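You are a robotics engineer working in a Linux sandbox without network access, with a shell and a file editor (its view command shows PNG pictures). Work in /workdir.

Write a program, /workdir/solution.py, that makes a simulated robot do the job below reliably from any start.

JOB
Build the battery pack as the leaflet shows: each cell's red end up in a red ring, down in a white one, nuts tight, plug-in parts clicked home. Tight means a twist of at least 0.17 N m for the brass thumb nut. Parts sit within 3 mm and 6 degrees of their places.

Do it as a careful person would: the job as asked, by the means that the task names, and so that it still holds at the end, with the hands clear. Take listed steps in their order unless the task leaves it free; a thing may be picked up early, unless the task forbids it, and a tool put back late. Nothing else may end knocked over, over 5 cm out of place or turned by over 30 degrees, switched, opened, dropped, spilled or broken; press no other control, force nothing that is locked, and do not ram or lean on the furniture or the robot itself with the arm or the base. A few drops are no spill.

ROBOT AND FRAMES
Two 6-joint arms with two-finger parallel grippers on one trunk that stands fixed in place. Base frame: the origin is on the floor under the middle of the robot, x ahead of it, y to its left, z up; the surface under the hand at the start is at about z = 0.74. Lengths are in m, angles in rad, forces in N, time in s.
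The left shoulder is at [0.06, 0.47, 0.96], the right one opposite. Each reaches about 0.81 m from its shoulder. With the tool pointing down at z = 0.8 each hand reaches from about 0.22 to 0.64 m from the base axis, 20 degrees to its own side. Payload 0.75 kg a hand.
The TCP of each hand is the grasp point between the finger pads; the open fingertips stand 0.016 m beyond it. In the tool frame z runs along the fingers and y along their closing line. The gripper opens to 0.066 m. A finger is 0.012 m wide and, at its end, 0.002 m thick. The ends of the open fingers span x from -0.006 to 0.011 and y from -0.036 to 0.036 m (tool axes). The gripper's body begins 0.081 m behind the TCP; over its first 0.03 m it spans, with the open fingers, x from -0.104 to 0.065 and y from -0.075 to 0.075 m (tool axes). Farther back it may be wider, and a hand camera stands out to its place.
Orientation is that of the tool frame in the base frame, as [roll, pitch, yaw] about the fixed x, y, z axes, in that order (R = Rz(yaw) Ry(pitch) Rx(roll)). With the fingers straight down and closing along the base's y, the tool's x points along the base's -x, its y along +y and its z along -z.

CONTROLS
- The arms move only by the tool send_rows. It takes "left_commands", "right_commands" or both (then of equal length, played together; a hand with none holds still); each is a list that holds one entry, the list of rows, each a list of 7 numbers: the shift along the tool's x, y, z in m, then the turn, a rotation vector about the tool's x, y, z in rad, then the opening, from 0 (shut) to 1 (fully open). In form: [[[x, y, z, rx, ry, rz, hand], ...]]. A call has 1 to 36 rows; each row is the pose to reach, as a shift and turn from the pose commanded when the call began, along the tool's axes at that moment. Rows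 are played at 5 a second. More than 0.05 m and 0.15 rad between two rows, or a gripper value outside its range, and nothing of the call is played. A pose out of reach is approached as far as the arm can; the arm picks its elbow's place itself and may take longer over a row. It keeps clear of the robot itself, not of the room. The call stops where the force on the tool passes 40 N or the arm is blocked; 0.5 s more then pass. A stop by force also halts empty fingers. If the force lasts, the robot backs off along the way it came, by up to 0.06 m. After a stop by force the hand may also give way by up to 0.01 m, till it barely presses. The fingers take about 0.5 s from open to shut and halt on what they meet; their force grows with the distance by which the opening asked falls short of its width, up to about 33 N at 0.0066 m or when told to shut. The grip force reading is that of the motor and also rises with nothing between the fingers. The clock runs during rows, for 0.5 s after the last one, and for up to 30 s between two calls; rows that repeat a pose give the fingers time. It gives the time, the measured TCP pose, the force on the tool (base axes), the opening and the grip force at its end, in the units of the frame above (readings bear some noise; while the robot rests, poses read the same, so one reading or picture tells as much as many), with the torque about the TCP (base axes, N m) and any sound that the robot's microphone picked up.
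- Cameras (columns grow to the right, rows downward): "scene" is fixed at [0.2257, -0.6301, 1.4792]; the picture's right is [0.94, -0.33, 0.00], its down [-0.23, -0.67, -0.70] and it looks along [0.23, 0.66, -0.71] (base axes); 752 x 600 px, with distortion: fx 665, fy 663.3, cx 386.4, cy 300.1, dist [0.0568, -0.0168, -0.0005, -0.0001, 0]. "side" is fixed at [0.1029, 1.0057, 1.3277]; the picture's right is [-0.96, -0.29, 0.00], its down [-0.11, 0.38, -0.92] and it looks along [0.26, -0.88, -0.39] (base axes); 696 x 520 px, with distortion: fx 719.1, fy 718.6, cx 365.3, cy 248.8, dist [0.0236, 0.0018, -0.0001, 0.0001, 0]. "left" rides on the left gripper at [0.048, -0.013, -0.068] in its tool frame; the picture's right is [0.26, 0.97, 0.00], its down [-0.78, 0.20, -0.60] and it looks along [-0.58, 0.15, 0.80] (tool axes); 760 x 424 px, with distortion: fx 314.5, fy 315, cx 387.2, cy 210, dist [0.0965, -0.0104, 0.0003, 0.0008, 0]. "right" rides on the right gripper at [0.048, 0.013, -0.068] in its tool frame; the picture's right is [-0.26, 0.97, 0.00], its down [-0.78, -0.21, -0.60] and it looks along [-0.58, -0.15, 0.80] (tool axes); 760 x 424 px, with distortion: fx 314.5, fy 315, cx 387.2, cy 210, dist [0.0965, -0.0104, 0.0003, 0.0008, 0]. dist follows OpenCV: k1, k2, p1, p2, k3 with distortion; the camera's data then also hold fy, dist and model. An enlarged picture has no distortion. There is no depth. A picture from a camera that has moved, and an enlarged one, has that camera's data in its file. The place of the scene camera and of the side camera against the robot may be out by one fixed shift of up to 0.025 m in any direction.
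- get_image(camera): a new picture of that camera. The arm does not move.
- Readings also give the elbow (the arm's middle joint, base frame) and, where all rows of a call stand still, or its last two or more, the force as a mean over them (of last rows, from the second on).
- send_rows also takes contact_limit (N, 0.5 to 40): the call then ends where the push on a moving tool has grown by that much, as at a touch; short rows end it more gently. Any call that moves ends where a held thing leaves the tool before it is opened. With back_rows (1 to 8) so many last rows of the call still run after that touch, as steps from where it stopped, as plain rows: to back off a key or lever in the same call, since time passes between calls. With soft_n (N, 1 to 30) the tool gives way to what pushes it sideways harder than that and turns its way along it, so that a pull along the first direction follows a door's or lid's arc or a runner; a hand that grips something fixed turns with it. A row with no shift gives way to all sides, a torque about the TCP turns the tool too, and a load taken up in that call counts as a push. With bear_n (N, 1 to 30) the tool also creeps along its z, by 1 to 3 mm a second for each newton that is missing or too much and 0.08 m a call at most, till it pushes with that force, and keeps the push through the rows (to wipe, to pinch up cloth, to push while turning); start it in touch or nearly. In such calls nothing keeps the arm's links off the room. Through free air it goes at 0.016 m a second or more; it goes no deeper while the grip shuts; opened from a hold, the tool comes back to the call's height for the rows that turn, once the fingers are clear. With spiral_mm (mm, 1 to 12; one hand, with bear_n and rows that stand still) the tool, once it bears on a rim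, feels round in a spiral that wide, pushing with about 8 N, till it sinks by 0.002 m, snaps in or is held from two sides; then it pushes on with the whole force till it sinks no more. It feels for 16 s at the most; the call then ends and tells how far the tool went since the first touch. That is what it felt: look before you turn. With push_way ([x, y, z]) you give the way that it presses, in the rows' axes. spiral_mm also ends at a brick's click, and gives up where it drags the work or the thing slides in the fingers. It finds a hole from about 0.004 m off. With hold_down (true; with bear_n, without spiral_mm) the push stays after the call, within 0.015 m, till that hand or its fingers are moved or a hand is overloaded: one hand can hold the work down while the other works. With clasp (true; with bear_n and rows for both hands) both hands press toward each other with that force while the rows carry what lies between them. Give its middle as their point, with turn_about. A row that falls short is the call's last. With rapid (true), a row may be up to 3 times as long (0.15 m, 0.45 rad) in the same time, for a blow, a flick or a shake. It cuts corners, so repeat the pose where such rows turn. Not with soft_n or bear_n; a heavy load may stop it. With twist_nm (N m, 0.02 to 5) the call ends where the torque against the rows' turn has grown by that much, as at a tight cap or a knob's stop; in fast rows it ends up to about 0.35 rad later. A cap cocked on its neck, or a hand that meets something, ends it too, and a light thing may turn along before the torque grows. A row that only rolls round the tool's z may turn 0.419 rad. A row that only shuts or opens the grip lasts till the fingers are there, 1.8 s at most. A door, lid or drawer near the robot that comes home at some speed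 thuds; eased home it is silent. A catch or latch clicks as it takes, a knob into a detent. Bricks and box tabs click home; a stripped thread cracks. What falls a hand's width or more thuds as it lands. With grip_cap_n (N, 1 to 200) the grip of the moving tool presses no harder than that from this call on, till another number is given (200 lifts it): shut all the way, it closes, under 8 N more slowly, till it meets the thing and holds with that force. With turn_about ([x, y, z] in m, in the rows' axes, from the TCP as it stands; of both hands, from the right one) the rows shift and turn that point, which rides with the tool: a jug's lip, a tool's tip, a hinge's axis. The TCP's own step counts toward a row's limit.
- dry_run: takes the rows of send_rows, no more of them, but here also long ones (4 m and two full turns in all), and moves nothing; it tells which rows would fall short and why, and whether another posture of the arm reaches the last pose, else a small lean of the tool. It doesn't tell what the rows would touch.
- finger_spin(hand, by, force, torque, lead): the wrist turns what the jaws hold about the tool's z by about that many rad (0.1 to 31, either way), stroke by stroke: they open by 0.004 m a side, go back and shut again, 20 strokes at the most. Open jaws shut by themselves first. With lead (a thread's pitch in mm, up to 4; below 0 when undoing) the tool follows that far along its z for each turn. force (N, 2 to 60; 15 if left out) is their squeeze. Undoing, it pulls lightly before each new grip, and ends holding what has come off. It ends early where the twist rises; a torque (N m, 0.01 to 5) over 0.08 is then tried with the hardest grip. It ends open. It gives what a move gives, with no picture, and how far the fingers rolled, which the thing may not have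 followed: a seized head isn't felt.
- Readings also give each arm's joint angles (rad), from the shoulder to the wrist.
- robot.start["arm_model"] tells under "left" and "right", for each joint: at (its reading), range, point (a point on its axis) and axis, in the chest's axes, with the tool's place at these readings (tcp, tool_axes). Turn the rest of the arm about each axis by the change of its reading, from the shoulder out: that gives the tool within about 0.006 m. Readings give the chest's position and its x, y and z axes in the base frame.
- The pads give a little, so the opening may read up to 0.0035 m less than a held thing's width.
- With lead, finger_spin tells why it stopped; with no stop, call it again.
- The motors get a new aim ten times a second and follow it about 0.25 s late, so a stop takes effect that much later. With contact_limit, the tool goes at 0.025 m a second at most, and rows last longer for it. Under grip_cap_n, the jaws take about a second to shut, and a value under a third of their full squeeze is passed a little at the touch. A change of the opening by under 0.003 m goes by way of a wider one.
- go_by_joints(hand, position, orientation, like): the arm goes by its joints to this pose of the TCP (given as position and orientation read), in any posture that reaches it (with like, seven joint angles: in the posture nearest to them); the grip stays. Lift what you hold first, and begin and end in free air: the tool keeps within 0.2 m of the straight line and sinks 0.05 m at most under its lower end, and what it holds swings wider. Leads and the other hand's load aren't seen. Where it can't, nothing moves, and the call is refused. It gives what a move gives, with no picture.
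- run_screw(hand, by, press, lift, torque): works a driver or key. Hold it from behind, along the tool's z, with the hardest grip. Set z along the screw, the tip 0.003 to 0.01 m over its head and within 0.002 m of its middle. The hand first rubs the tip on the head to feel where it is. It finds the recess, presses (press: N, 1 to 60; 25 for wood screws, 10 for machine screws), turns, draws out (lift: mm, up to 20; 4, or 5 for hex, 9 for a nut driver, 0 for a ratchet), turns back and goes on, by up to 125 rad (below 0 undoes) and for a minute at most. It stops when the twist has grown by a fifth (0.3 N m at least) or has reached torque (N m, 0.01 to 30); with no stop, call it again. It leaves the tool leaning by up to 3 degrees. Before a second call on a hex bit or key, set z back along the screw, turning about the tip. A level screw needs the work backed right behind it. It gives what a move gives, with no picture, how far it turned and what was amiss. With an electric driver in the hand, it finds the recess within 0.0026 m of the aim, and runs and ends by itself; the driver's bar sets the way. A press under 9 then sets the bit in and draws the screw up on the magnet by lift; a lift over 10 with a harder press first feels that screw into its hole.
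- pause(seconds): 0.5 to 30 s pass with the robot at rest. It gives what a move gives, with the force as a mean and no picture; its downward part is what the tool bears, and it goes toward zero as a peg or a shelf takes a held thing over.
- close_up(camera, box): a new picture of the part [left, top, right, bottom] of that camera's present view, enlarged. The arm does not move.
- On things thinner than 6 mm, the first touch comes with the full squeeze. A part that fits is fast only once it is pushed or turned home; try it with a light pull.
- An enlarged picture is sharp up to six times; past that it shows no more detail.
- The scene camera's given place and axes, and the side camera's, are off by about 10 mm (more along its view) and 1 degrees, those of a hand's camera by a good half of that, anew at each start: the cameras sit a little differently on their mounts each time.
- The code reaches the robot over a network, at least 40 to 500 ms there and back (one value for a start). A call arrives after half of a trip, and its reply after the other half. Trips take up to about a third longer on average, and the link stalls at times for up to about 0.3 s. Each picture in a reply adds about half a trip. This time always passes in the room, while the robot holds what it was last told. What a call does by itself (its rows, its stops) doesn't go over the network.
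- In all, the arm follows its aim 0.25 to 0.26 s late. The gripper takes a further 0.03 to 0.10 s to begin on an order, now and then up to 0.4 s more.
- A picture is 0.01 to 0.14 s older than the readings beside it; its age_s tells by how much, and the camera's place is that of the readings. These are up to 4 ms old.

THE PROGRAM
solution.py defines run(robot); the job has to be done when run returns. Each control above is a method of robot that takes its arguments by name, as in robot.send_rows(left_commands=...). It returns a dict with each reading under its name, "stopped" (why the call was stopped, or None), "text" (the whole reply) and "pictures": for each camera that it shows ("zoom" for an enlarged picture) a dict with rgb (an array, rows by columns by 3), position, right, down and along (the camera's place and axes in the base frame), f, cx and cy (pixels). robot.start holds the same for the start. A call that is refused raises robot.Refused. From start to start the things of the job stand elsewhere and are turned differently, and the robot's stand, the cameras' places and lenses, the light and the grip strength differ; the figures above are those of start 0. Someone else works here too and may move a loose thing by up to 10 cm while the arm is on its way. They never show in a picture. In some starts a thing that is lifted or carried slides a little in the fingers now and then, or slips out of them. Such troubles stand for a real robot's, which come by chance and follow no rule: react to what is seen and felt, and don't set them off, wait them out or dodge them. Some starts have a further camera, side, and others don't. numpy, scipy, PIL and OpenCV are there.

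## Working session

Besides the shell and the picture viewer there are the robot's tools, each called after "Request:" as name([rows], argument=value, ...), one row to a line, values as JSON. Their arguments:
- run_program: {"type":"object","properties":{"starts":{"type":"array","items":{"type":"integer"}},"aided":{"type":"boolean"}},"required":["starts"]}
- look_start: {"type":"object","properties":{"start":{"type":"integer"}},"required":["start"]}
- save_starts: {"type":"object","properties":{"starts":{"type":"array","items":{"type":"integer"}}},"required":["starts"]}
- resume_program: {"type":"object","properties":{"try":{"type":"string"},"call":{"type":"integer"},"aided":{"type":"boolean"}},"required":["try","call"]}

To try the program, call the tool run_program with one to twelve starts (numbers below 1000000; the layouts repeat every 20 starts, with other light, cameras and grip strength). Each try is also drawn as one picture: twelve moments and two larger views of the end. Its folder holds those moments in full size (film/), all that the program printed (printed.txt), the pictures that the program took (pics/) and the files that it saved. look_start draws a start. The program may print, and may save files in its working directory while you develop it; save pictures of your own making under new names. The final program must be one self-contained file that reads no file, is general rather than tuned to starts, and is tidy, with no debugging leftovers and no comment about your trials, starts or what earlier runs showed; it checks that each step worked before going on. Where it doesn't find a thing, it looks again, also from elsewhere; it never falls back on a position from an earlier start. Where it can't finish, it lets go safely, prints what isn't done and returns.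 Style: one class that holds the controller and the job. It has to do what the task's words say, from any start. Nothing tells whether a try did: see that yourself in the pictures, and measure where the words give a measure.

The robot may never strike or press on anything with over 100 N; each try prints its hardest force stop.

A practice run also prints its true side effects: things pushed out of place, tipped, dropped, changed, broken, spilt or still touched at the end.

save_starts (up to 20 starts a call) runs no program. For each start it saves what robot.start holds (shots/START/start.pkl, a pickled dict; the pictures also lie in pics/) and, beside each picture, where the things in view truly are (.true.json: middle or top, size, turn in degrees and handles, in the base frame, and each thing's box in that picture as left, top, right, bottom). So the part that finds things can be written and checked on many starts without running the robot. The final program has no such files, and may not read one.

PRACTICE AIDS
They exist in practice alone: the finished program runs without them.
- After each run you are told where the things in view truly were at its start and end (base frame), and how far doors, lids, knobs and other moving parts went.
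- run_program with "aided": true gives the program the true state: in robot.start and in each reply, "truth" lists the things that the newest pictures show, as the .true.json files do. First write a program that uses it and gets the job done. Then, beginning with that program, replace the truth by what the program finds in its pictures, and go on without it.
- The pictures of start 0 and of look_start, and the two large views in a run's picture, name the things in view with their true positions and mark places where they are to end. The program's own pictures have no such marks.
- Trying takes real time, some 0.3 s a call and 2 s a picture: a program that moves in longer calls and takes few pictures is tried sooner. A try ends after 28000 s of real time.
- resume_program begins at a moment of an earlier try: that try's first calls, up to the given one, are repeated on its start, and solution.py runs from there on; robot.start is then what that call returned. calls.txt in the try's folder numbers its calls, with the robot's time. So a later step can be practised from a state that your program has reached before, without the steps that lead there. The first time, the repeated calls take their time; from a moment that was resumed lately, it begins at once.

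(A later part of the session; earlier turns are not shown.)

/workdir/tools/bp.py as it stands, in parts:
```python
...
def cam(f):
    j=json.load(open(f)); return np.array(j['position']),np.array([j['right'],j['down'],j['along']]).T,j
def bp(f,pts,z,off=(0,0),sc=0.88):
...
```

```bash
mkdir -p /workdir/src; cd /workdir; cat > src/p1_geom.py <<'EOF'
from types import SimpleNamespace as Record

import cv2
import numpy as np
from scipy.spatial.transform import Rotation

MM = 0.001
DEG = np.pi / 180
EX, EY, EZ = np.eye(3)


# ---------------------------------------------------------------------------- rigid motions

def turn(vector):
    return Rotation.from_rotvec(np.asarray(vector, float)).as_matrix()


def turn_vector(matrix):
    return Rotation.from_matrix(matrix[:3, :3]).as_rotvec()


def frame(position=(0, 0, 0), axes=None):
    pose = np.eye(4)
    pose[:3, 3] = position
    if axes is not None:
        pose[:3, :3] = axes
    return pose


def inverse(pose):
    return frame(-pose[:3, :3].T @ pose[:3, 3], pose[:3, :3].T)


def place(pose, points):
    return np.asarray(points, float) @ pose[:3, :3].T + pose[:3, 3]


def unit(vector):
    return vector / np.maximum(np.linalg.norm(vector, axis=-1, keepdims=True), 1e-12)


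def motion(step, pivot):
    """The motion that turns by step[3:] about the pivot and shifts by step[:3]."""
    axes = turn(step[3:])
    return frame(pivot - axes @ pivot + step[:3], axes)


def steps(change, pivot):
    """The six numbers from which motion() makes this change."""
    return np.r_[place(change, pivot) - pivot, turn_vector(change)]
EOF
cat > src/p3_vision.py <<'EOF'
# ---------------------------------------------------------------------------- pictures

OPPONENT = np.array([[1 / 3, 1 / 3, 1 / 3], [1.2, -1.2, 0], [0.5, 0.5, -1]], np.float32)


def make_view(picture):
    """A picture without distortion, with its camera's pose and lens."""
    rgb = np.ascontiguousarray(picture["rgb"])
    focal = np.array([picture["f"], picture.get("fy", picture["f"])], float)
    centre = np.array([picture["cx"], picture["cy"]], float) - 0.5
    usable = np.full(rgb.shape[:2], 255, np.uint8)
    if picture.get("dist") is not None:
        lens = np.array([[focal[0], 0, centre[0]], [0, focal[1], centre[1]], [0, 0, 1]])
        maps = cv2.initUndistortRectifyMap(lens, np.array(picture["dist"], float), None, lens,
                                           rgb.shape[1::-1], cv2.CV_32FC1)
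        rgb = cv2.remap(rgb, *maps, cv2.INTER_CUBIC, borderMode=cv2.BORDER_REPLICATE)
        usable = cv2.remap(usable, *maps, cv2.INTER_NEAREST)
    left, _, right = np.linalg.svd(np.array([picture["right"], picture["down"], picture["along"]]).T)
    colour = cv2.GaussianBlur(rgb.astype(np.float32) @ OPPONENT.T, (0, 0), 0.8)
    return Record(rgb=rgb, colour=colour, usable=usable, focal=focal, centre=centre,
                  pose=frame(picture["position"], left @ right))


def project(view, points):
    local = place(inverse(view.pose), points)
    return local[..., :2] / np.maximum(local[..., 2:], 1e-4) * view.focal + view.centre


def rays(view, pixels):
    """Directions through the pixels, of unit depth."""
    flat = (np.asarray(pixels, float) - view.centre) / view.focal
    return np.concatenate([flat, np.ones_like(flat[..., :1])], axis=-1) @ view.pose[:3, :3].T


def on_level(view, pixels, height):
    way = rays(view, pixels)
    return view.pose[:3, 3] + way * ((height - view.pose[2, 3]) / way[..., 2:])


def in_sight(view, pixels, margin=2):
    rows, columns = view.usable.shape
    x, y = np.round(np.clip(pixels, -1e4, 1e4)).astype(int).T
    inside = (x >= margin) & (y >= margin) & (x < columns - margin) & (y < rows - margin)
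    return inside & (view.usable[y.clip(0, rows - 1), x.clip(0, columns - 1)] > 0)


def sample(image, pixels):
    """Bilinear samples of an image at pixels of shape (rows, columns, 2)."""
    pixels = np.asarray(pixels, np.float32)
    return cv2.remap(image, pixels[..., 0], pixels[..., 1], cv2.INTER_LINEAR, borderMode=cv2.BORDER_REPLICATE)


# ---------------------------------------------------------------------------- what a camera should see

def crossing(shape, origin, ways):
    """Where rays enter and leave the upright prism over a shape."""
    x, y, half_x, half_y, corner = shape
    start, flat = origin[:2] - (x, y), ways[:, :2]
    if corner >= max(half_x, half_y):
        square, along = np.maximum((flat * flat).sum(1), 1e-18), flat @ start
        root = along * along - square * (start @ start - corner * corner)
        span = np.sqrt(np.maximum(root, 0))
        return np.where(root > 0, (-along - span) / square, np.inf), (-along + span) / square
    flat = np.where(np.abs(flat) < 1e-12, 1e-12, flat)
    low, high = (-start - (half_x, half_y)) / flat, (-start + (half_x, half_y)) / flat
    return np.minimum(low, high).max(1), np.maximum(low, high).min(1)


def cast(view, pixels, bodies):
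    """Depth and paint of the nearest surface behind each pixel; the paint is odd for a wall."""
    world_ways = rays(view, pixels)
    depth, paint = np.full(len(pixels), np.inf), np.full(len(pixels), 2 * PAINTS.index("mat"))
    for body in bodies:
        origin = place(inverse(body.pose), view.pose[:3, 3])
        ways = world_ways @ body.pose[:3, :3]
        near = np.flatnonzero(np.linalg.norm(np.cross(unit(ways), origin), axis=1) < body.model.radius)
        if not len(near):
            continue
        ways = ways[near]
        rise = np.where(np.abs(ways[:, 2]) < 1e-12, 1e-12, ways[:, 2])
        for piece in body.model.solids:
            low, high = (piece.bottom - origin[2]) / rise, (piece.top - origin[2]) / rise
            face, floor = np.minimum(low, high), np.maximum(low, high)
            enter, leave = crossing(piece.shape, origin, ways)
            enter, leave = np.maximum(enter, face), np.minimum(leave, floor)
            for hole in piece.holes:
                into, out = crossing(hole, origin, ways)
                enter = np.where((into <= enter) & (enter < out), out, enter)
            hit = (enter < leave) & (enter > 0) & (enter < depth[near])
            depth[near[hit]] = enter[hit]
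            paint[near[hit]] = 2 * PAINTS.index(piece.paint) + (enter > face + 1e-9)[hit]
    return depth, paint


def contours(model, eye):
    """Points and directions of a model's rims and of its outline as seen from the eye."""
    points, ways = [model.points], [model.ways]
    for piece in model.solids:
        if piece.levels is None:
            continue
        x, y, half_x, half_y, corner = piece.shape
        hubs = np.array([(1, 1), (1, -1), (-1, 1), (-1, -1)]) * (half_x - corner, half_y - corner) + (x, y)
        middle = np.array([x, y]) - eye[:2]
        reach = np.linalg.norm(hubs - eye[:2], axis=1)
        spread = np.arcsin(np.minimum(corner / np.maximum(reach, 1e-9), 1))
        bearing = np.angle(((hubs - eye[:2]) @ (1, 1j)) * np.conj(middle @ (1, 1j)))
        for side in (1, -1):
            k = np.argmax(side * bearing + spread)
            spot = eye[:2] @ (1, 1j) + reach[k] * np.cos(spread[k]) * np.exp(
                1j * (np.angle(middle @ (1, 1j)) + bearing[k] + side * spread[k]))
            points.append(np.c_[np.tile([spot.real, spot.imag], (len(piece.levels), 1)), piece.levels])
            ways.append(np.tile(EZ, (len(piece.levels), 1)))
    return np.concatenate(points), np.concatenate(ways)


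def expected_edges(view, bodies, others):
    """The edges of the bodies that the view should show, with the change of colour across each."""
    points, ways = [], []
    for body in bodies:
        own_points, own_ways = contours(body.model, place(inverse(body.pose), view.pose[:3, 3]))
        points.append(place(body.pose, own_points))
        ways.append(own_ways @ body.pose[:3, :3].T)
    points, ways = np.concatenate(points), np.concatenate(ways)
    pixels, depth = project(view, points), (points - view.pose[:3, 3]) @ view.pose[:3, 2]
    index = np.flatnonzero(in_sight(view, pixels) & (depth > 0.02))
    points, pixels, depth = points[index], pixels[index], depth[index]
    normals = unit(project(view, points + 1e-4 * ways[index]) - pixels)[:, ::-1] * (1, -1)
    offsets = np.array([-1.6, -0.25, 0.25, 1.6])
    probes = (pixels + offsets[:, None, None] * normals).reshape(-1, 2)
    hits, paints = (a.reshape(4, -1) for a in cast(view, probes, list(bodies) + list(others)))
    change = PAINT_COLOURS[paints[3]] - PAINT_COLOURS[paints[0]]
    keep = ((paints[0] == paints[1]) & (paints[2] == paints[3]) & (np.linalg.norm(change, axis=1) > 20)
            & (hits[1:3].max(0) > depth - 1.5 * MM) & (hits[1:3].min(0) > depth - 4 * MM))
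    return Record(points=points[keep], pixels=pixels[keep], normals=normals[keep], change=change[keep],
                  index=index[keep])


def find_edges(view, edges, reach):
    """How far along its normal each expected edge lies in the picture, and how plain it is."""
    offsets = np.arange(-reach - 2, reach + 2.1, 0.5)
    line = edges.pixels[:, None] + offsets[:, None] * edges.normals[:, None]
    aside = edges.normals[:, None, ::-1] * (1, -1)
    profile = sum(sample(view.colour, line + k * aside) for k in (-1.2, 0, 1.2)) / 3
    slope = profile[:, 4:] - profile[:, :-4]
    offsets, size = offsets[2:-2], np.linalg.norm(edges.change, axis=1)
    along = np.einsum("nsc,nc->ns", slope, edges.change / size[:, None])
    across = np.sqrt(np.maximum((slope * slope).sum(2) - along * along, 0))
    score = along - 0.5 * across
    peak = np.zeros(score.shape, bool)
    peak[:, 1:-1] = (along[:, 1:-1] >= along[:, :-2]) & (along[:, 1:-1] > along[:, 2:])
    merit = np.minimum(score, 0.5 * size[:, None]) * np.exp(-0.5 * (offsets / reach) ** 2) * peak
    best, row = merit[:, 1:-1].argmax(1) + 1, np.arange(len(size))
    before, at, after = (along[row, best + k] for k in (-1, 0, 1))
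    shift = offsets[best] + 0.25 * (before - after) / np.minimum(before - 2 * at + after, -1e-6)
    plain = np.clip((score[row, best] - 3 - 0.04 * size) / (5 + 0.08 * size), 0, 1) * peak[row, best]
    return np.where(plain > 0, shift, 0), plain * in_sight(view, edges.pixels + shift[:, None] * edges.normals)


def pixel_rates(view, points, normals, pivot):
    """How fast the points move along the normals in the picture for each number of a motion."""
    local = place(inverse(view.pose), points)
    scaled = normals * view.focal / local[:, 2:]
    rate = np.c_[scaled, -(scaled * local[:, :2]).sum(1) / local[:, 2]] @ view.pose[:3, :3].T
    return np.c_[rate, np.cross(points - pivot, rate)]
EOF
cat > src/p2_models.py <<'EOF'
# ---------------------------------------------------------------------------- the parts

COLOURS = {
    "mat": (135, 105, 66), "black": (36, 36, 38), "red": (185, 55, 52), "white": (190, 190, 186),
    "alloy": (165, 165, 170), "steel": (140, 138, 135), "yellow": (195, 160, 40), "teal": (55, 165, 170),
    "blue": (45, 80, 155), "sky": (50, 130, 205), "brass": (200, 155, 50), "copper": (200, 112, 58),
    "green": (50, 150, 65), "board": (160, 38, 36), "grey": (88, 90, 96), "tin": (150, 135, 110),
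}
PAINTS = list(COLOURS)
PAINT_COLOURS = np.array([np.multiply(COLOURS[name], shade) for name in PAINTS for shade in (1, 0.68)]) @ \
    np.array([[1 / 3, 1 / 3, 1 / 3], [1.2, -1.2, 0], [0.5, 0.5, -1]]).T


def disc(diameter, x=0, y=0):
    return tuple(MM * np.array([x, y, diameter / 2, diameter / 2, diameter / 2]))


def oblong(length, width, x=0, y=0, corner=0):
    return tuple(MM * np.array([x, y, length / 2, width / 2, corner]))


COUNTS = None


def count(n):
    if COUNTS is None:
        return int(n)
    if COUNTS.replay:
        COUNTS.at += 1
        return COUNTS.list[COUNTS.at - 1]
    COUNTS.list.append(int(n))
    return int(n)


def rim(shape, spacing):
    """Points along a shape's rim, with its direction at each."""
    x, y, half_x, half_y, corner = shape
    if corner >= max(half_x, half_y):
        angle = np.linspace(0, 2 * np.pi, count(max(12, 2 * np.pi * corner / spacing)), endpoint=False)
        out = np.c_[np.cos(angle), np.sin(angle)]
        return out * corner + (x, y), out[:, ::-1] * (-1, 1)
    points, ways = [], []
    for way, length, width in (((1, 0), half_x, half_y), ((0, 1), half_y, half_x)):
        number = count(max(2, 2 * (length - corner) / spacing))
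        along = ((np.arange(number) + 0.5) / number * 2 - 1) * (length - corner - 0.3 * MM)
        for side in (1, -1):
            points.append(np.outer(along, way) + side * width * np.array(way[::-1]) + (x, y))
            ways.append(np.tile(way, (number, 1)))
    return np.concatenate(points), np.concatenate(ways)


def solid(paint, shape, bottom, top, holes=(), edges="rims walls holes"):
    """An upright prism; edges names those of its edges that are looked for in pictures."""
    return Record(paint=paint, shape=shape, bottom=bottom * MM, top=top * MM, holes=list(holes), edges=edges)


def model(spacing, *solids):
    """A part made of prisms, with points on its edges every so many millimetres."""
    points, ways = [], []
    for piece in solids:
        thin = piece.top - piece.bottom < 0.5 * MM
        rims = [(piece.shape, piece.top)] if "rims" in piece.edges or "top" in piece.edges else []
        rims += [(piece.shape, piece.bottom)] if "rims" in piece.edges and not thin else []
        rims += [(hole, piece.top) for hole in piece.holes if "holes" in piece.edges]
        for shape, height in rims:
            flat, way = rim(shape, spacing * MM)
            points.append(np.c_[flat, np.full(len(flat), height)])
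            ways.append(np.c_[way, np.zeros(len(way))])
        piece.levels = None
        if "walls" in piece.edges and not thin:
            number = count(max(2, (piece.top - piece.bottom) / (spacing * MM)))
            piece.levels = piece.bottom + (np.arange(number) + 0.5) / number * (piece.top - piece.bottom)
    radius = max(np.linalg.norm([abs(s.shape[0]) + s.shape[2], abs(s.shape[1]) + s.shape[3],
                                 max(abs(s.bottom), abs(s.top))]) for s in solids)
    return Record(solids=solids, points=np.concatenate(points), ways=np.concatenate(ways), radius=radius)
EOF
cat > tools/dimfit.py <<'EOF'
import sys,json,glob,copy
import numpy as np, cv2
np.set_printoptions(precision=2,suppress=True,linewidth=200)
exec(''.join(open(f'/workdir/src/{n}.py').read()+'\n' for n in ('p1_geom','p2_models','p3_vision')))
def load(f):
    j=json.load(open(f[:-4]+'.json')); j['rgb']=cv2.imread(f)[:,:,::-1]; v=make_view(j); v.name=f; return v
def holder(d):
    P=[(sx*d['xm']+k*d['xs'],sy*d['y']) for sx in(-1,1) for k in(-1,1) for sy in(-1,1)]
    S=[solid('alloy',oblong(d['bl'],d['bw']),0,d['bh'],edges='rims'),
       solid('black',oblong(d['kl'],d['kw'],corner=4),d['bh'],d['kh'],holes=[disc(d['hole'],*p) for p in P],edges='rims walls'),
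       solid('yellow',oblong(d['yl'],d['yw'],d['yx'],d['yy'],corner=1),d['bh'],d['yh'])]
    for i,p in enumerate(P):
        S.append(solid('red' if i//2%2 else 'white',disc(d['ro'],*p),d['kh'],d['kh']+0.1,holes=[disc(d['ri'],*p)]))
    for s in(-1,1):
        S.append(solid('steel',disc(d['sd'],s*d['sx']),d['bh'],d['sh'],edges='top walls'))
        S.append(solid('steel',disc(d['td'],s*d['sx']),d['sh'],d['th']-1,edges='walls'))
        S.append(solid('steel',disc(d['tt'],s*d['sx']),d['th']-1,d['th'],edges='top'))
    return model(2.5,*S)
def grid(d):
    X=[sx*d['xm']+k*d['xs'] for sx in(-1,1) for k in(-1,1)]
    S=[solid('white',oblong(d['l'],d['w'],corner=5),0,d['h'],holes=[disc(d['hole'],x,s*d['y']) for x in X for s in(-1,1)]+[disc(d['sd'],s*d['sx']) for s in(-1,1)])]
    for x in X: S.append(solid('white',disc(d['pd'],x),d['h'],d['ph'],edges='top walls'))
    return model(2.5,*S)
def cover(d):
    S=[solid('blue',oblong(d['l'],d['w'],corner=5),0,d['h'],holes=[disc(d['sd'],s*d['sx']) for s in(-1,1)]+[disc(d['pd'],d['px'],d['py'])]),
       solid('white',oblong(d['ll'],d['lw'],d['lx'],d['ly']),d['h'],d['h']+0.1),
       solid('black',oblong(d['al'],d['aw'],d['ax'],d['ay']),d['h'],d['ah']),
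       solid('black',oblong(d['fl'],d['fw'],d['fx'],d['fy']),d['h'],d['fh'])]
    return model(2,*S)
def plate(d):
    return model(1.5,solid('copper',oblong(d['l'],d['w'],corner=4),0,d['h'],holes=[disc(d['hd'],s*d['hx']) for s in(-1,1)]),solid('black',oblong(d['gl'],d['gw']),d['h'],d['gh']))
def nut(d):
    return model(1.5,solid('brass',disc(d['d']),0,d['h'],holes=[disc(d['hd'])]))
def cell(d):
    return model(1.5,solid('teal',disc(d['d']),-d['l']/2,d['l']/2))
def board(d):
    return model(1.2,solid('board',oblong(d['l'],d['w']),-d['t'],0),solid('alloy',oblong(d['sl'],d['sw'],d['sx'],d['sy']),0,d['sh']),
       solid('black',oblong(d['al'],d['aw'],d['ax'],d['ay']),0,1.5,edges='top'),solid('black',oblong(d['bl'],d['bw'],d['bx'],d['by']),0,1.5,edges='top'))
def probe(d):
    return model(1.2,solid('green',disc(d['d']),d['z0'],d['z1']),solid('grey',oblong(d['s'],d['s']),0,d['sh']))
def fuse(d):
    return model(1.0,solid('sky',oblong(d['l'],d['w']),d['z0'],d['z1']),solid('grey',oblong(d['sl'],d['sw']),0,d['sh']))
DIM=dict(
 holder=dict(xm=29.5,xs=12.75,y=16.75,bl=170,bw=92,bh=8,kl=116,kw=64,kh=30,hole=19,yl=21,yw=11,yx=-62,yy=-39,yh=16,ro=25,ri=21,sd=12,sx=71,sh=58,td=6,tt=4.5,th=103),
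 grid=dict(xm=29.5,xs=12.75,y=16.75,l=164,w=59,h=8,hole=19.2,sd=7.2,sx=71,pd=5,ph=22),
 cover=dict(l=164,w=59,h=8,sd=7.5,sx=71,pd=6,px=0,py=-14,ll=40,lw=9,lx=-33,ly=-18,al=38,aw=9,ax=32.5,ay=8,ah=17,fl=21.5,fw=7,fx=-35,fy=8,fh=17),
 plate=dict(l=44,w=52,h=1.5,hd=6,hx=12.75,gl=10,gw=41,gh=15),
 nut=dict(d=24,h=13,hd=6.5),cell=dict(d=18.4,l=65),
 board=dict(l=45,w=30,t=1.6,sl=30,sw=9,sx=0,sy=8,sh=8,al=10,aw=4,ax=-8,ay=-9,bl=5,bw=4,bx=10,by=-9),
 probe=dict(d=13,z0=26,z1=46,s=18,sh=26),fuse=dict(l=19.2,w=4.5,z0=10,z1=23,sl=25,sw=10,sh=10))
FN=dict(holder=holder,grid=grid,cover=cover,plate=plate,nut=nut,cell=cell,board=board,probe=probe,fuse=fuse)
RZ=turn([0,0,-np.pi/2])
def supply():
    B=[('grid',frame([.365,-.272,.758],RZ)),('cover',frame([.46,-.272,.758],RZ)),('probe',frame([.57,-.262,.748],RZ)),('fuse',frame([.57,-.21,.748],RZ))]
    B+=[('plate',frame([.585,y,.748],RZ)) for y in(.14,.225)]+[('nut',frame([x,.078,.748],RZ)) for x in(.555,.61)]
    B+=[('cell',frame([x,y,.7572],turn([0,np.pi/2,0]))) for x in(.375,.475) for y in(.095,.145,.195,.245)]
    return B
def overlay(v,bodies,others=(),sc=1,reach=3):
    e=expected_edges(v,bodies,others); im=cv2.resize(v.rgb[:,:,::-1].copy(),None,fx=sc,fy=sc,interpolation=cv2.INTER_CUBIC)
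    if len(e.points):
        s,w=find_edges(v,e,reach)
        for p,a,b in zip(e.pixels,s,w):
            cv2.circle(im,tuple((((p+.5)*sc-.5)*16).astype(int)),12,(0,255,0) if b>0 and abs(a)<1 else (0,255,255) if b>0 else (255,0,255),-1,cv2.LINE_AA,4)
    return im
def coarse(view,edges,reach,shrink):
    small=cv2.resize(view.colour,None,fx=1/shrink,fy=1/shrink,interpolation=cv2.INTER_AREA)
    g=np.dstack([cv2.Sobel(small,-1,1,0)/4,cv2.Sobel(small,-1,0,1)/4]); r=int(reach/shrink)
    g=cv2.copyMakeBorder(g,r+1,r+1,r+1,r+1,cv2.BORDER_CONSTANT)
    size=np.linalg.norm(edges.change,axis=1,keepdims=True); d=edges.change/size/(0.3*size)
    W=np.c_[d*edges.normals[:,:1],d*edges.normals[:,1:]].astype(np.float32)
    acc=0
    for (x,y),w in zip(np.round((edges.pixels+.5)/shrink-.5).astype(int)+1,W):
        acc=acc+np.clip(g[y:y+2*r+1,x:x+2*r+1]@w,-0.3,1)
    y,x=np.unravel_index(acc.argmax(),acc.shape)
    return np.array([x-r,y-r])*shrink,acc.max()/len(W)
EOF
cat > tools/fit1.py <<'EOF'
exec(open('/workdir/tools/dimfit.py').read())
import pickle
M={k:FN[k](DIM[k]) for k in DIM}
B=[Record(kind=k,pose=T,model=M[k]) for k,T in supply()]
V=[]
for st in (12,13,0,5):
    fs=sorted(glob.glob(f'runs/004_start{st}/pics/*zoom.png'))
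    for c in (0,1):
        vs=[load(f) for f in fs[6*c:6*c+6]]
        # coarse: one shift per picture, then one camera motion for all
        for rnd in range(2):
            A=[];b=[]
            piv=np.array([.5,-.05,.76])
            for v in vs[1:]:
                e=expected_edges(v,B,[])
                if len(e.points)<100: continue
                sh,sc=coarse(v,e,150 if rnd==0 else 24,4 if rnd==0 else 2)
                if sc<0.25: continue
                for k in (0,1):
                    n=np.zeros((len(e.points),2)); n[:,k]=1
                    A.append(pixel_rates(v,e.points,n,piv)[::10]); b.append(np.full(len(A[-1]),sh[k]))
            if not A: break
            A=np.concatenate(A); b=np.concatenate(b); w=np.ones(len(b))
            for it in range(8):
                x=np.linalg.solve(A.T@(A*w[:,None])+np.diag(100/np.array([.02]*3+[.02]*3)**2),A.T@(w*b)); w=1/(1+((A@x-b)/6)**2)
            for v in vs: v.pose=inverse(motion(x,piv))@v.pose
        for reach in (10,6,4,3,2):
            A=[];b=[];W=[]
            for v in vs:
                e=expected_edges(v,B,[])
                if len(e.points)<10: continue
                s,w=find_edges(v,e,reach); A.append(pixel_rates(v,e.points,e.normals,piv)); b.append(s); W.append(w)
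            A=np.concatenate(A); b=np.concatenate(b); W=np.concatenate(W); w=W
            for it in range(6):
                x=np.linalg.solve(A.T@(A*w[:,None])+np.diag(1/np.array([.02]*3+[.02]*3)**2),A.T@(w*b)); w=W/(1+((A@x-b)/(reach/3))**2)
            for v in vs: v.pose=inverse(motion(x,piv))@v.pose
        print(st,c,len(b),(w>0.4).mean())
        V.append((st,c,[(v.name,v.pose) for v in vs]))
        if (st,c)==(12,0):
            ex=[Record(pose=frame([.505,-.05,.748],RZ),model=M['holder']),Record(pose=frame([.57,-.325,.77],RZ),model=M['board'])]
            ims=[overlay(v,B+ex) for v in vs]
            cv2.imwrite('v/m.png',np.vstack([np.hstack([ims[0],ims[2]]),np.hstack(ims[3:5])]))
pickle.dump(V,open('v/cams.pkl','wb'))
EOF
time python3 tools/fit1.py
```

```text
12 0 3942 0.4302384576357179
12 1 5186 0.4313536444273043
13 0 4521 0.42977217429772174
13 1 4859 0.4791109281745215
0 0 5136 0.24007009345794392
0 1 4975 0.4562814070351759
5 0 5111 0.459009978477793
5 1 5139 0.4226503210741389
real	0m7.724s
user	0m7.514s
sys	0m0.208s
```

View /workdir/v/m.png

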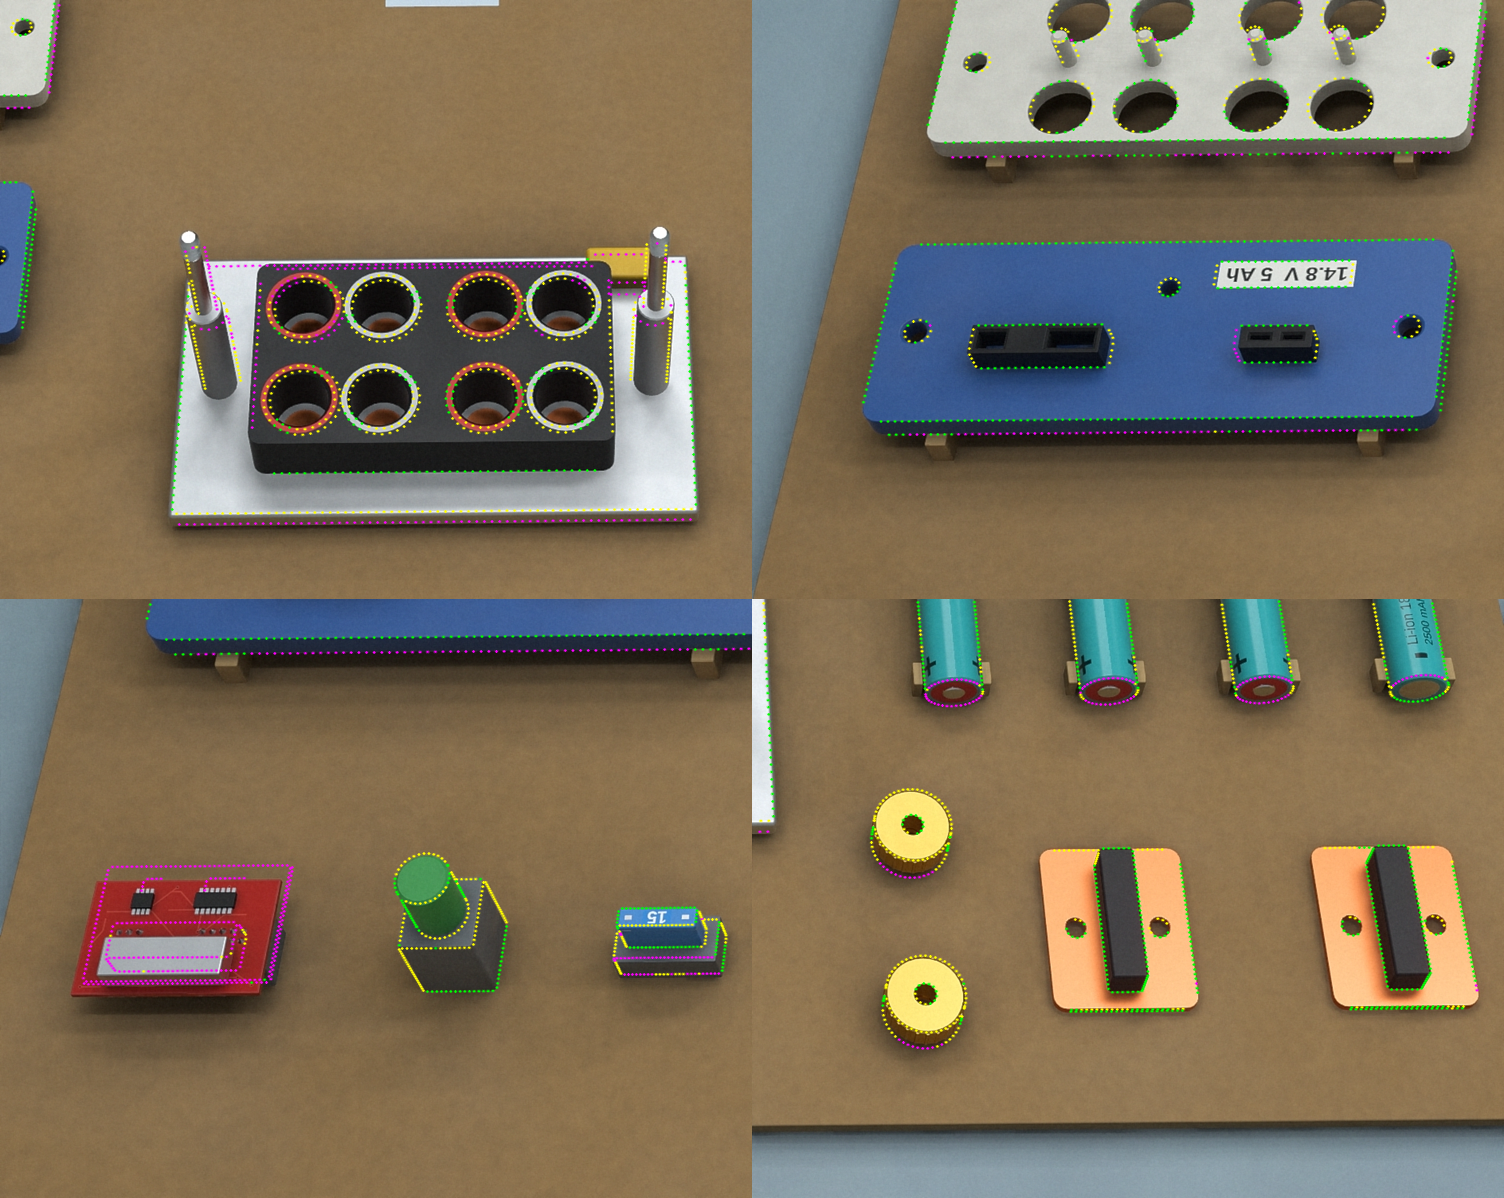

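```bash
cd /workdir; cat > tools/fit2.py <<'EOF'
exec(open('/workdir/tools/dimfit.py').read())
import pickle
V=pickle.load(open('v/cams.pkl','rb'))
G=[]
for st,c,l in V:
    vs=[]
    for n,p in l:
        v=load(n); v.pose=p; vs.append(v)
    G.append((st,c,vs))
DIM['board'].update(X=574,Y=-325,Z=770)
DIM['grid'].update(Z=758); DIM['cover'].update(Z=758); DIM['cell'].update(Z=757.2)
HP={st:np.array([.505,-.05,0]) for st in (12,13,0,5)}
def hp(st): return frame([*HP[st][:2],.748],turn([0,0,-np.pi/2+HP[st][2]]))
def bodies(st,D,M):
    B=[]
    for k,T in supply():
        T=T.copy()
        if 'Z' in D[k]: T[2,3]=D[k]['Z']*MM
        B.append(Record(kind=k,pose=T,model=M[k]))
    B.append(Record(kind='board',pose=frame(np.array([D['board'][a] for a in 'XYZ'])*MM,RZ),model=M['board']))
    B.append(Record(kind='holder',pose=hp(st),model=M['holder']))
    return B
M={k:FN[k](DIM[k]) for k in DIM}
for st,c,vs in G:
    if c==1: continue
    v=vs[0]; best=None
    for yaw in np.arange(-12,13,2)*DEG:
        b=Record(pose=frame([.505,-.05,.748],turn([0,0,-np.pi/2+yaw])),model=M['holder'])
        e=expected_edges(v,[b],[]); sh,sc=coarse(v,e,120,3)
        if best is None or sc>best[0]:
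            P=np.array([.505,-.05,.778]); best=(sc,on_level(v,project(v,P)+sh,.778),yaw)
    HP[st]=np.r_[best[1][:2],best[2]]; print(st,best)
keys=[(k,a) for k in DIM for a in DIM[k]]
D0=copy.deepcopy(DIM)
piv=np.array([.5,-.05,.76])
for reach in (14,10,8,6,4,3,3,2,2):
    nk=len(keys); N=nk+6*len(G)+3*len(HP)
    M={};Mp={}
    for k in DIM:
        COUNTS=Record(replay=False,list=[],at=0); M[k]=FN[k](DIM[k]); COUNTS.replay=True
        for a in DIM[k]:
            COUNTS.at=0; d=dict(DIM[k]); d[a]+=0.01; Mp[k,a]=FN[k](d)
    COUNTS=None
    A=[];b=[];W=[]
    for gi,(st,c,vs) in enumerate(G):
        B=bodies(st,DIM,M)
        for v in vs:
            for i,bd in enumerate(B):
                px=project(v,bd.pose[:3,3])
                if px[0]<-300 or px[1]<-300 or px[0]>1050 or px[1]>900: continue
                e=expected_edges(v,[bd],[o for o in B if o is not bd and np.linalg.norm(o.pose[:3,3]-bd.pose[:3,3])<0.15])
                if len(e.points)<10: continue
                s,w=find_edges(v,e,reach); R=pixel_rates(v,e.points,e.normals,piv)
                J=np.zeros((len(s),N),np.float32); J[:,nk+6*gi:nk+6*gi+6]=R
                eye=place(inverse(bd.pose),v.pose[:3,3])
                for a in DIM[bd.kind]:
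                    j=keys.index((bd.kind,a))
                    if a in 'XYZ': J[:,j]=R[:,'XYZ'.index(a)]*MM
                    else: J[:,j]=((place(bd.pose,contours(Mp[bd.kind,a],eye)[0][e.index])-e.points)*R[:,:3]).sum(1)/0.01
                if bd.kind=='holder':
                    o=nk+6*len(G)+3*list(HP).index(st); J[:,o:o+3]=pixel_rates(v,e.points,e.normals,bd.pose[:3,3])[:,[0,1,5]]
                k=w>0; A.append(J[k]); b.append(s[k]); W.append(w[k])
    A=np.concatenate(A); b=np.concatenate(b); W=np.concatenate(W); w=W
    pr=np.r_[np.full(nk,1/0.5**2),np.full(N-nk,1/0.02**2)]
    for it in range(5):
        Aw=A.astype(float)*w[:,None]
        x=np.linalg.solve(Aw.T@A+np.diag(pr),Aw.T@b); w=W/(1+((A@x-b)/(reach/3))**2)
    for j,(k,a) in enumerate(keys): DIM[k][a]+=x[j]
    for gi,(st,c,vs) in enumerate(G):
        for v in vs: v.pose=inverse(motion(x[nk+6*gi:nk+6*gi+6],piv))@v.pose
    for i,st in enumerate(HP): HP[st]=HP[st]+x[nk+6*len(G)+3*i:][:3]
    print(reach,len(b),np.median(abs(A@x-b)))
for k in DIM: print(k,{a:round(float(v),2) for a,v in DIM[k].items()})
print({s:HP[s]*[1e3,1e3,1/DEG] for s in HP})
pickle.dump((DIM,HP,[(st,c,[(v.name,v.pose) for v in vs]) for st,c,vs in G]),open('v/dims.pkl','wb'))
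M={k:FN[k](DIM[k]) for k in DIM}
ims=[overlay(G[g][2][i],bodies(G[g][0],DIM,M),reach=2) for g,i in ((2,0),(6,3),(1,3),(7,4))]
ims=[cv2.copyMakeBorder(i,0,600-i.shape[0],0,752-i.shape[1],0) for i in ims]
cv2.imwrite('v/m.png',np.vstack([np.hstack(ims[:2]),np.hstack(ims[2:])]))
EOF
time python3 tools/fit2.py
```

```text
12 (np.float32(0.77129), array([ 0.5 , -0.05,  0.78]), np.float64(0.0))
13 (np.float32(0.6618048), array([ 0.51, -0.05,  0.78]), np.float64(0.0))
0 (np.float32(0.7166001), array([ 0.51, -0.05,  0.78]), np.float64(0.0))
5 (np.float32(0.71099144), array([ 0.5 , -0.05,  0.78]), np.float64(0.0))
14 43094 0.4025948317778252
10 41122 0.2602939174672363
8 40740 0.23538319222551973
6 40185 0.22246028706376783
4 39632 0.20847747720537496
3 39835 0.19588904667828175
3 39768 0.19539352997747228
2 39493 0.1822751346504013
2 39498 0.18087050690578366
holder {'xm': 30.01, 'xs': 13.01, 'y': 17.0, 'bl': 171.14, 'bw': 95.24, 'bh': 9.26, 'kl': 117.64, 'kw': 65.49, 'kh': 32.01, 'hole': 19.0, 'yl': 22.11, 'yw': 11.81, 'yx': -61.95, 'yy': -40.07, 'yh': 18.1, 'ro': 24.98, 'ri': 20.93, 'sd': 11.98, 'sx': 72.04, 'sh': 61.52, 'td': 5.87, 'tt': 5.94, 'th': 104.49}
grid {'xm': 30.02, 'xs': 12.99, 'y': 17.02, 'l': 163.97, 'w': 59.03, 'h': 7.65, 'hole': 19.12, 'sd': 6.95, 'sx': 72.03, 'pd': 4.96, 'ph': 20.7, 'Z': 758.13}
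cover {'l': 163.99, 'w': 58.93, 'h': 7.69, 'sd': 6.84, 'sx': 72.1, 'pd': 5.22, 'px': -0.62, 'py': -14.13, 'll': 40.25, 'lw': 9.16, 'lx': -33.9, 'ly': -17.94, 'al': 37.24, 'aw': 9.13, 'ax': 33.31, 'ay': 8.01, 'ah': 16.81, 'fl': 20.6, 'fw': 7.13, 'fx': -35.92, 'fy': 8.03, 'fh': 16.81, 'Z': 758.16}
plate {'l': 44.0, 'w': 51.99, 'h': 2.72, 'hd': 6.15, 'hx': 13.04, 'gl': 10.41, 'gw': 41.25, 'gh': 14.61}
nut {'d': 23.59, 'h': 12.08, 'hd': 6.41}
cell {'d': 17.74, 'l': 63.3, 'Z': 757.3}
board {'l': 44.88, 'w': 21.23, 't': -2.1, 'sl': 29.98, 'sw': 9.83, 'sx': 1.2, 'sy': 3.28, 'sh': 7.4, 'al': 11.54, 'aw': 6.95, 'ax': -6.31, 'ay': -12.51, 'bl': 5.78, 'bw': 4.46, 'bx': 11.64, 'by': -11.37, 'X': 574.69, 'Y': -328.83, 'Z': 761.4}
probe {'d': 12.83, 'z0': 27.59, 'z1': 45.22, 's': 17.59, 'sh': 26.73}
fuse {'l': 17.66, 'w': 5.0, 'z0': 10.74, 'z1': 22.42, 'sl': 25.35, 'sw': 11.93, 'sh': 9.86}
{12: array([505.03, -50.01,   0.01]), 13: array([505.02, -50.  ,   0.01]), 0: array([504.98, -49.99,   0.  ]), 5: array([505.05, -49.97,  -0.  ])}
real	0m26.212s
user	0m29.177s
sys	0m2.075s
```

View /workdir/v/m.png

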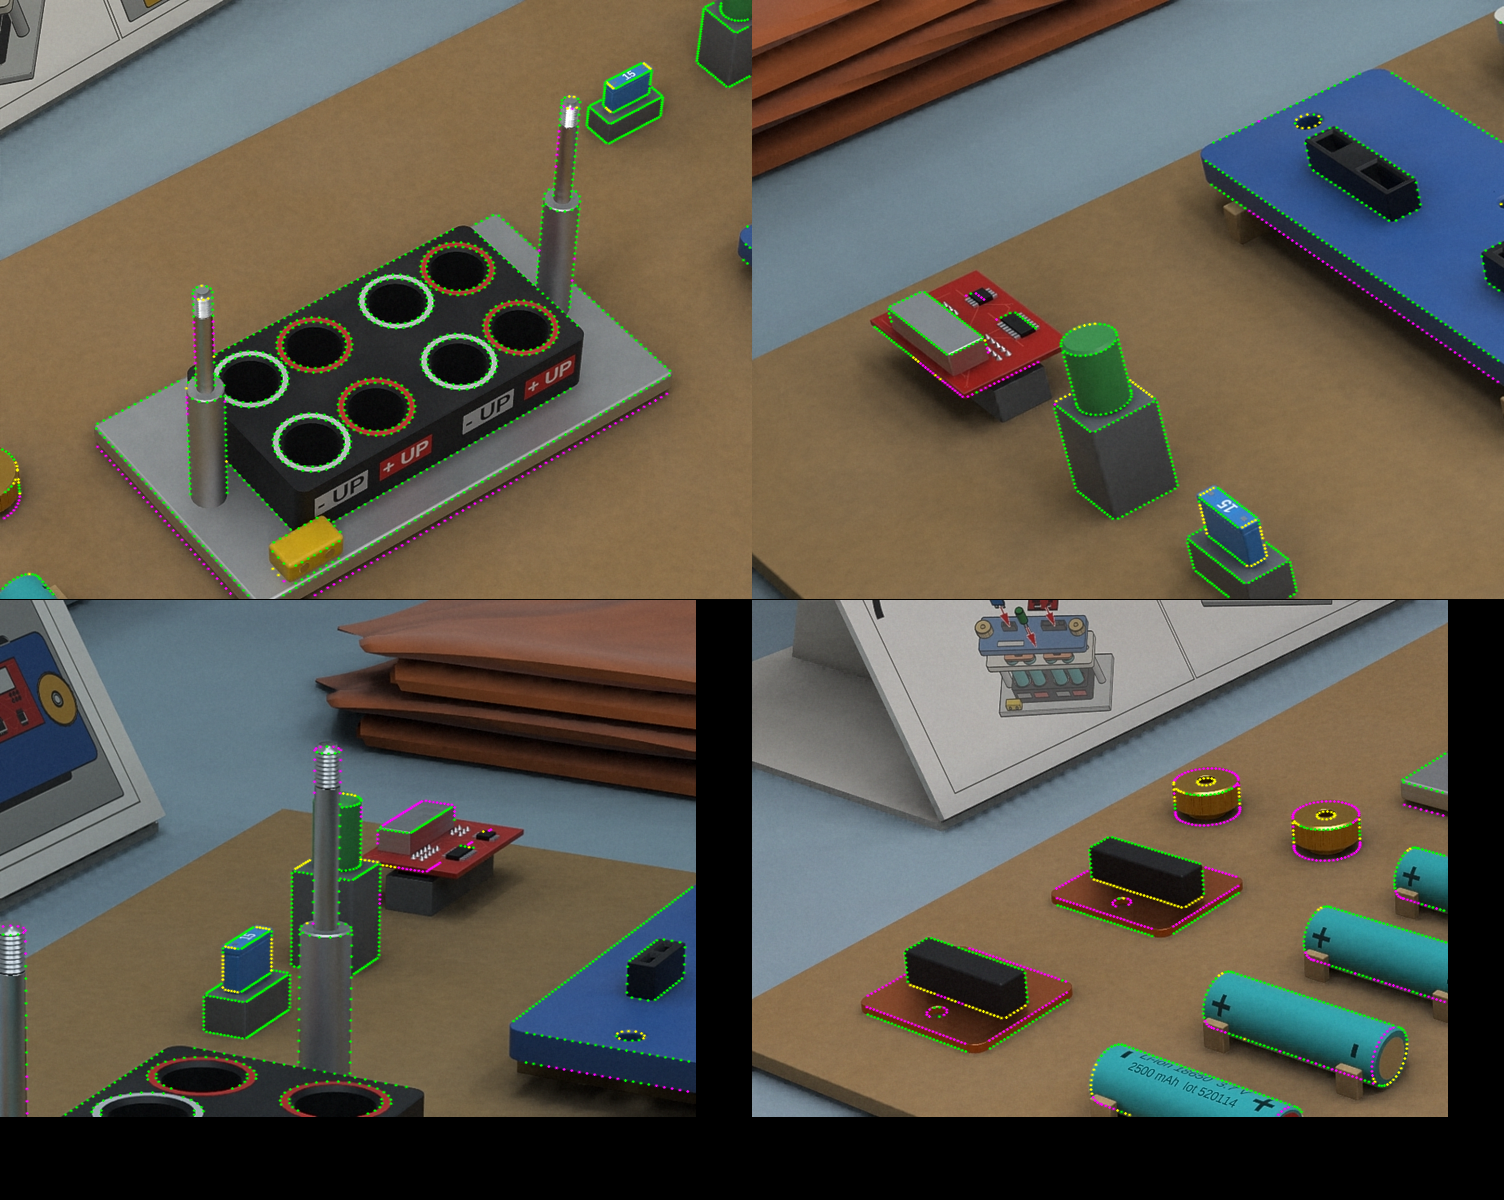

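```bash
cd /workdir; cat > tools/dev.py <<'EOF'
import numpy as np, cv2, pickle, os, time
exec(open('/workdir/src/p1_geom.py').read())
np.set_printoptions(precision=2,suppress=True,linewidth=200)
DOWN=np.array([[-1,0,0],[0,1,0],[0,0,-1.]])
def tool(p,yaw=0,tilt=0):
    return frame(p,turn(EZ*yaw*DEG)@turn(-EY*tilt*DEG)@DOWN)
class D:
    def __init__(s,robot):
        s.r=robot; s.last=robot.start; s.grip={'left':1.,'right':1.}
        s.cmd={h:s.pose(h) for h in ('left','right')}; s.log=[]; s.n=0
        s.model=robot.start.get('arm_model')
    def pose(s,h):
        return frame(s.last[h+'_position'],Rotation.from_euler('xyz',s.last[h+'_orientation']).as_matrix())
    def rec(s,kind,h,**k):
        s.log.append(dict(kind=kind,h=h,cmd=s.cmd[h].copy(),read={a:b for a,b in s.last.items() if a not in('pictures','arm_model')},**k))
    def path(s,h,Ts,tag='',**kw):
        I=inverse(s.cmd[h]); rows=[list(map(float,np.r_[(I@T)[:3,3],turn_vector(I@T),s.grip[h]])) for T in Ts]
        s.last=s.r.send_rows(**{h+'_commands':[rows]},**kw); s.cmd[h]=Ts[-1]; s.rec('move',h,tag=tag); return s.last
    def move(s,h,T,g=None,step=0.04,hold=1,tag='',**kw):
        rel=inverse(s.cmd[h])@T; d=rel[:3,3]; w=turn_vector(rel)
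        n=int(max(1,np.ceil(np.linalg.norm(d)/step),np.ceil(np.linalg.norm(w)/0.14)))
        if g is not None: s.grip[h]=g
        return s.path(h,[s.cmd[h]@frame(d*min(1,(i+1)/n),turn(w*min(1,(i+1)/n))) for i in range(n+hold)],tag=tag,**kw)
    def img(s,h,box=None,tag='',of=None):
        p=s.r.get_image(camera=h)['pictures'][h] if box is None else s.r.close_up(camera=h,box=box)['pictures']['zoom']
        p=dict(p); f='im%03d.png'%s.n; s.n+=1; cv2.imwrite(f,p.pop('rgb')[:,:,::-1]); s.rec('img',of or h,pic=p,file=f,tag=tag,cam=h)
    def save(s): pickle.dump((s.model,s.log),open('log.pkl','wb'))
EOF
cat > solution.py <<'EOF'
exec(open('/workdir/tools/dev.py').read())
def run(robot):
    d=D(robot)
    try:
        d.move('left',tool([0.33,0.42,0.90]),tag='park')
        for g in (1,0.7,0.45,0.27,0.1,0):
            d.move('left',d.cmd['left'],g=g,hold=3); d.img('left',tag='finger')
        d.move('left',d.cmd['left'],g=1)
        d.move('right',tool([0.38,-0.10,0.95]))
        for g in (1,0.7,0.45,0.27,0.1,0):
            d.move('right',d.cmd['right'],g=g,hold=3); d.img('right',tag='finger')
        d.grip['right']=1
        R=[([.44,-.05,.92],0,0),([.47,-.05,.92],0,10),([.47,-.08,.92],45,20),([.49,-.06,.90],45,30),([.47,-.08,.92],90,15),([.47,-.08,.92],60,0),([.44,-.08,.92],-40,0),([.44,-.08,.92],-80,0),([.44,-.08,.92],0,0),
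           ([.46,-.27,.90],0,0),([.46,-.27,.84],90,0),([.46,-.27,.84],90,15),([.37,-.27,.84],90,15),([.37,-.27,.84],0,0),([.33,-.27,.90],0,10),([.50,-.27,.86],0,-15),([.52,-.25,.86],45,0),([.45,-.12,.98],45,10),([.38,-.02,.92],45,30),([.38,-.02,.92],80,40),([.44,-.05,.92],0,0)]
        for p,y,t in R:
            d.move('right',tool(p,y,t),hold=2); d.img('right',tag='cal')
        T=tool([.48,-.07,.90],45,22)
        for k in range(3):
            for sg in (1,-1):
                dv=turn(EZ*45*DEG)[:,k]*sg*0.02
                d.move('right',frame(dv)@T); d.move('right',T,hold=2,tag=f'from{k}{sg}'); d.img('right',tag=f'from{k}{sg}')
        for k in range(3):
            for a in (1,2,3,4,6,8,7,6,5,4,2,0,-2):
                d.move('right',frame(turn(EZ*45*DEG)[:,k]*a*MM)@T,hold=0,tag=f'step{k} {a}')
            d.move('right',T,tag='back')
        for i in range(3):
            d.last=robot.pause(seconds=1.5); d.rec('move','right',tag='pause')
        d.move('right',tool([.36,-.3,.95]))
        L=[([.42,.17,.88],0,0),([.42,.17,.88],60,0),([.42,.17,.88],-60,0),([.42,.17,.88],-120,0),([.42,.17,.88],-179,0),([.42,.17,.88],-90,0),([.40,.17,.85],0,20),([.47,.17,.83],0,0),([.36,.12,.83],0,0),([.53,.14,.86],0,10),([.53,.11,.86],-40,25),([.42,.05,.92],-50,20),([.42,.02,.90],-60,35),([.42,.17,.88],0,0)]
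        for p,y,t in L:
            d.move('left',tool(p,y,t),hold=2); d.img('left',tag='cal')
    finally: d.save()
EOF
```

```text
(no output)
```

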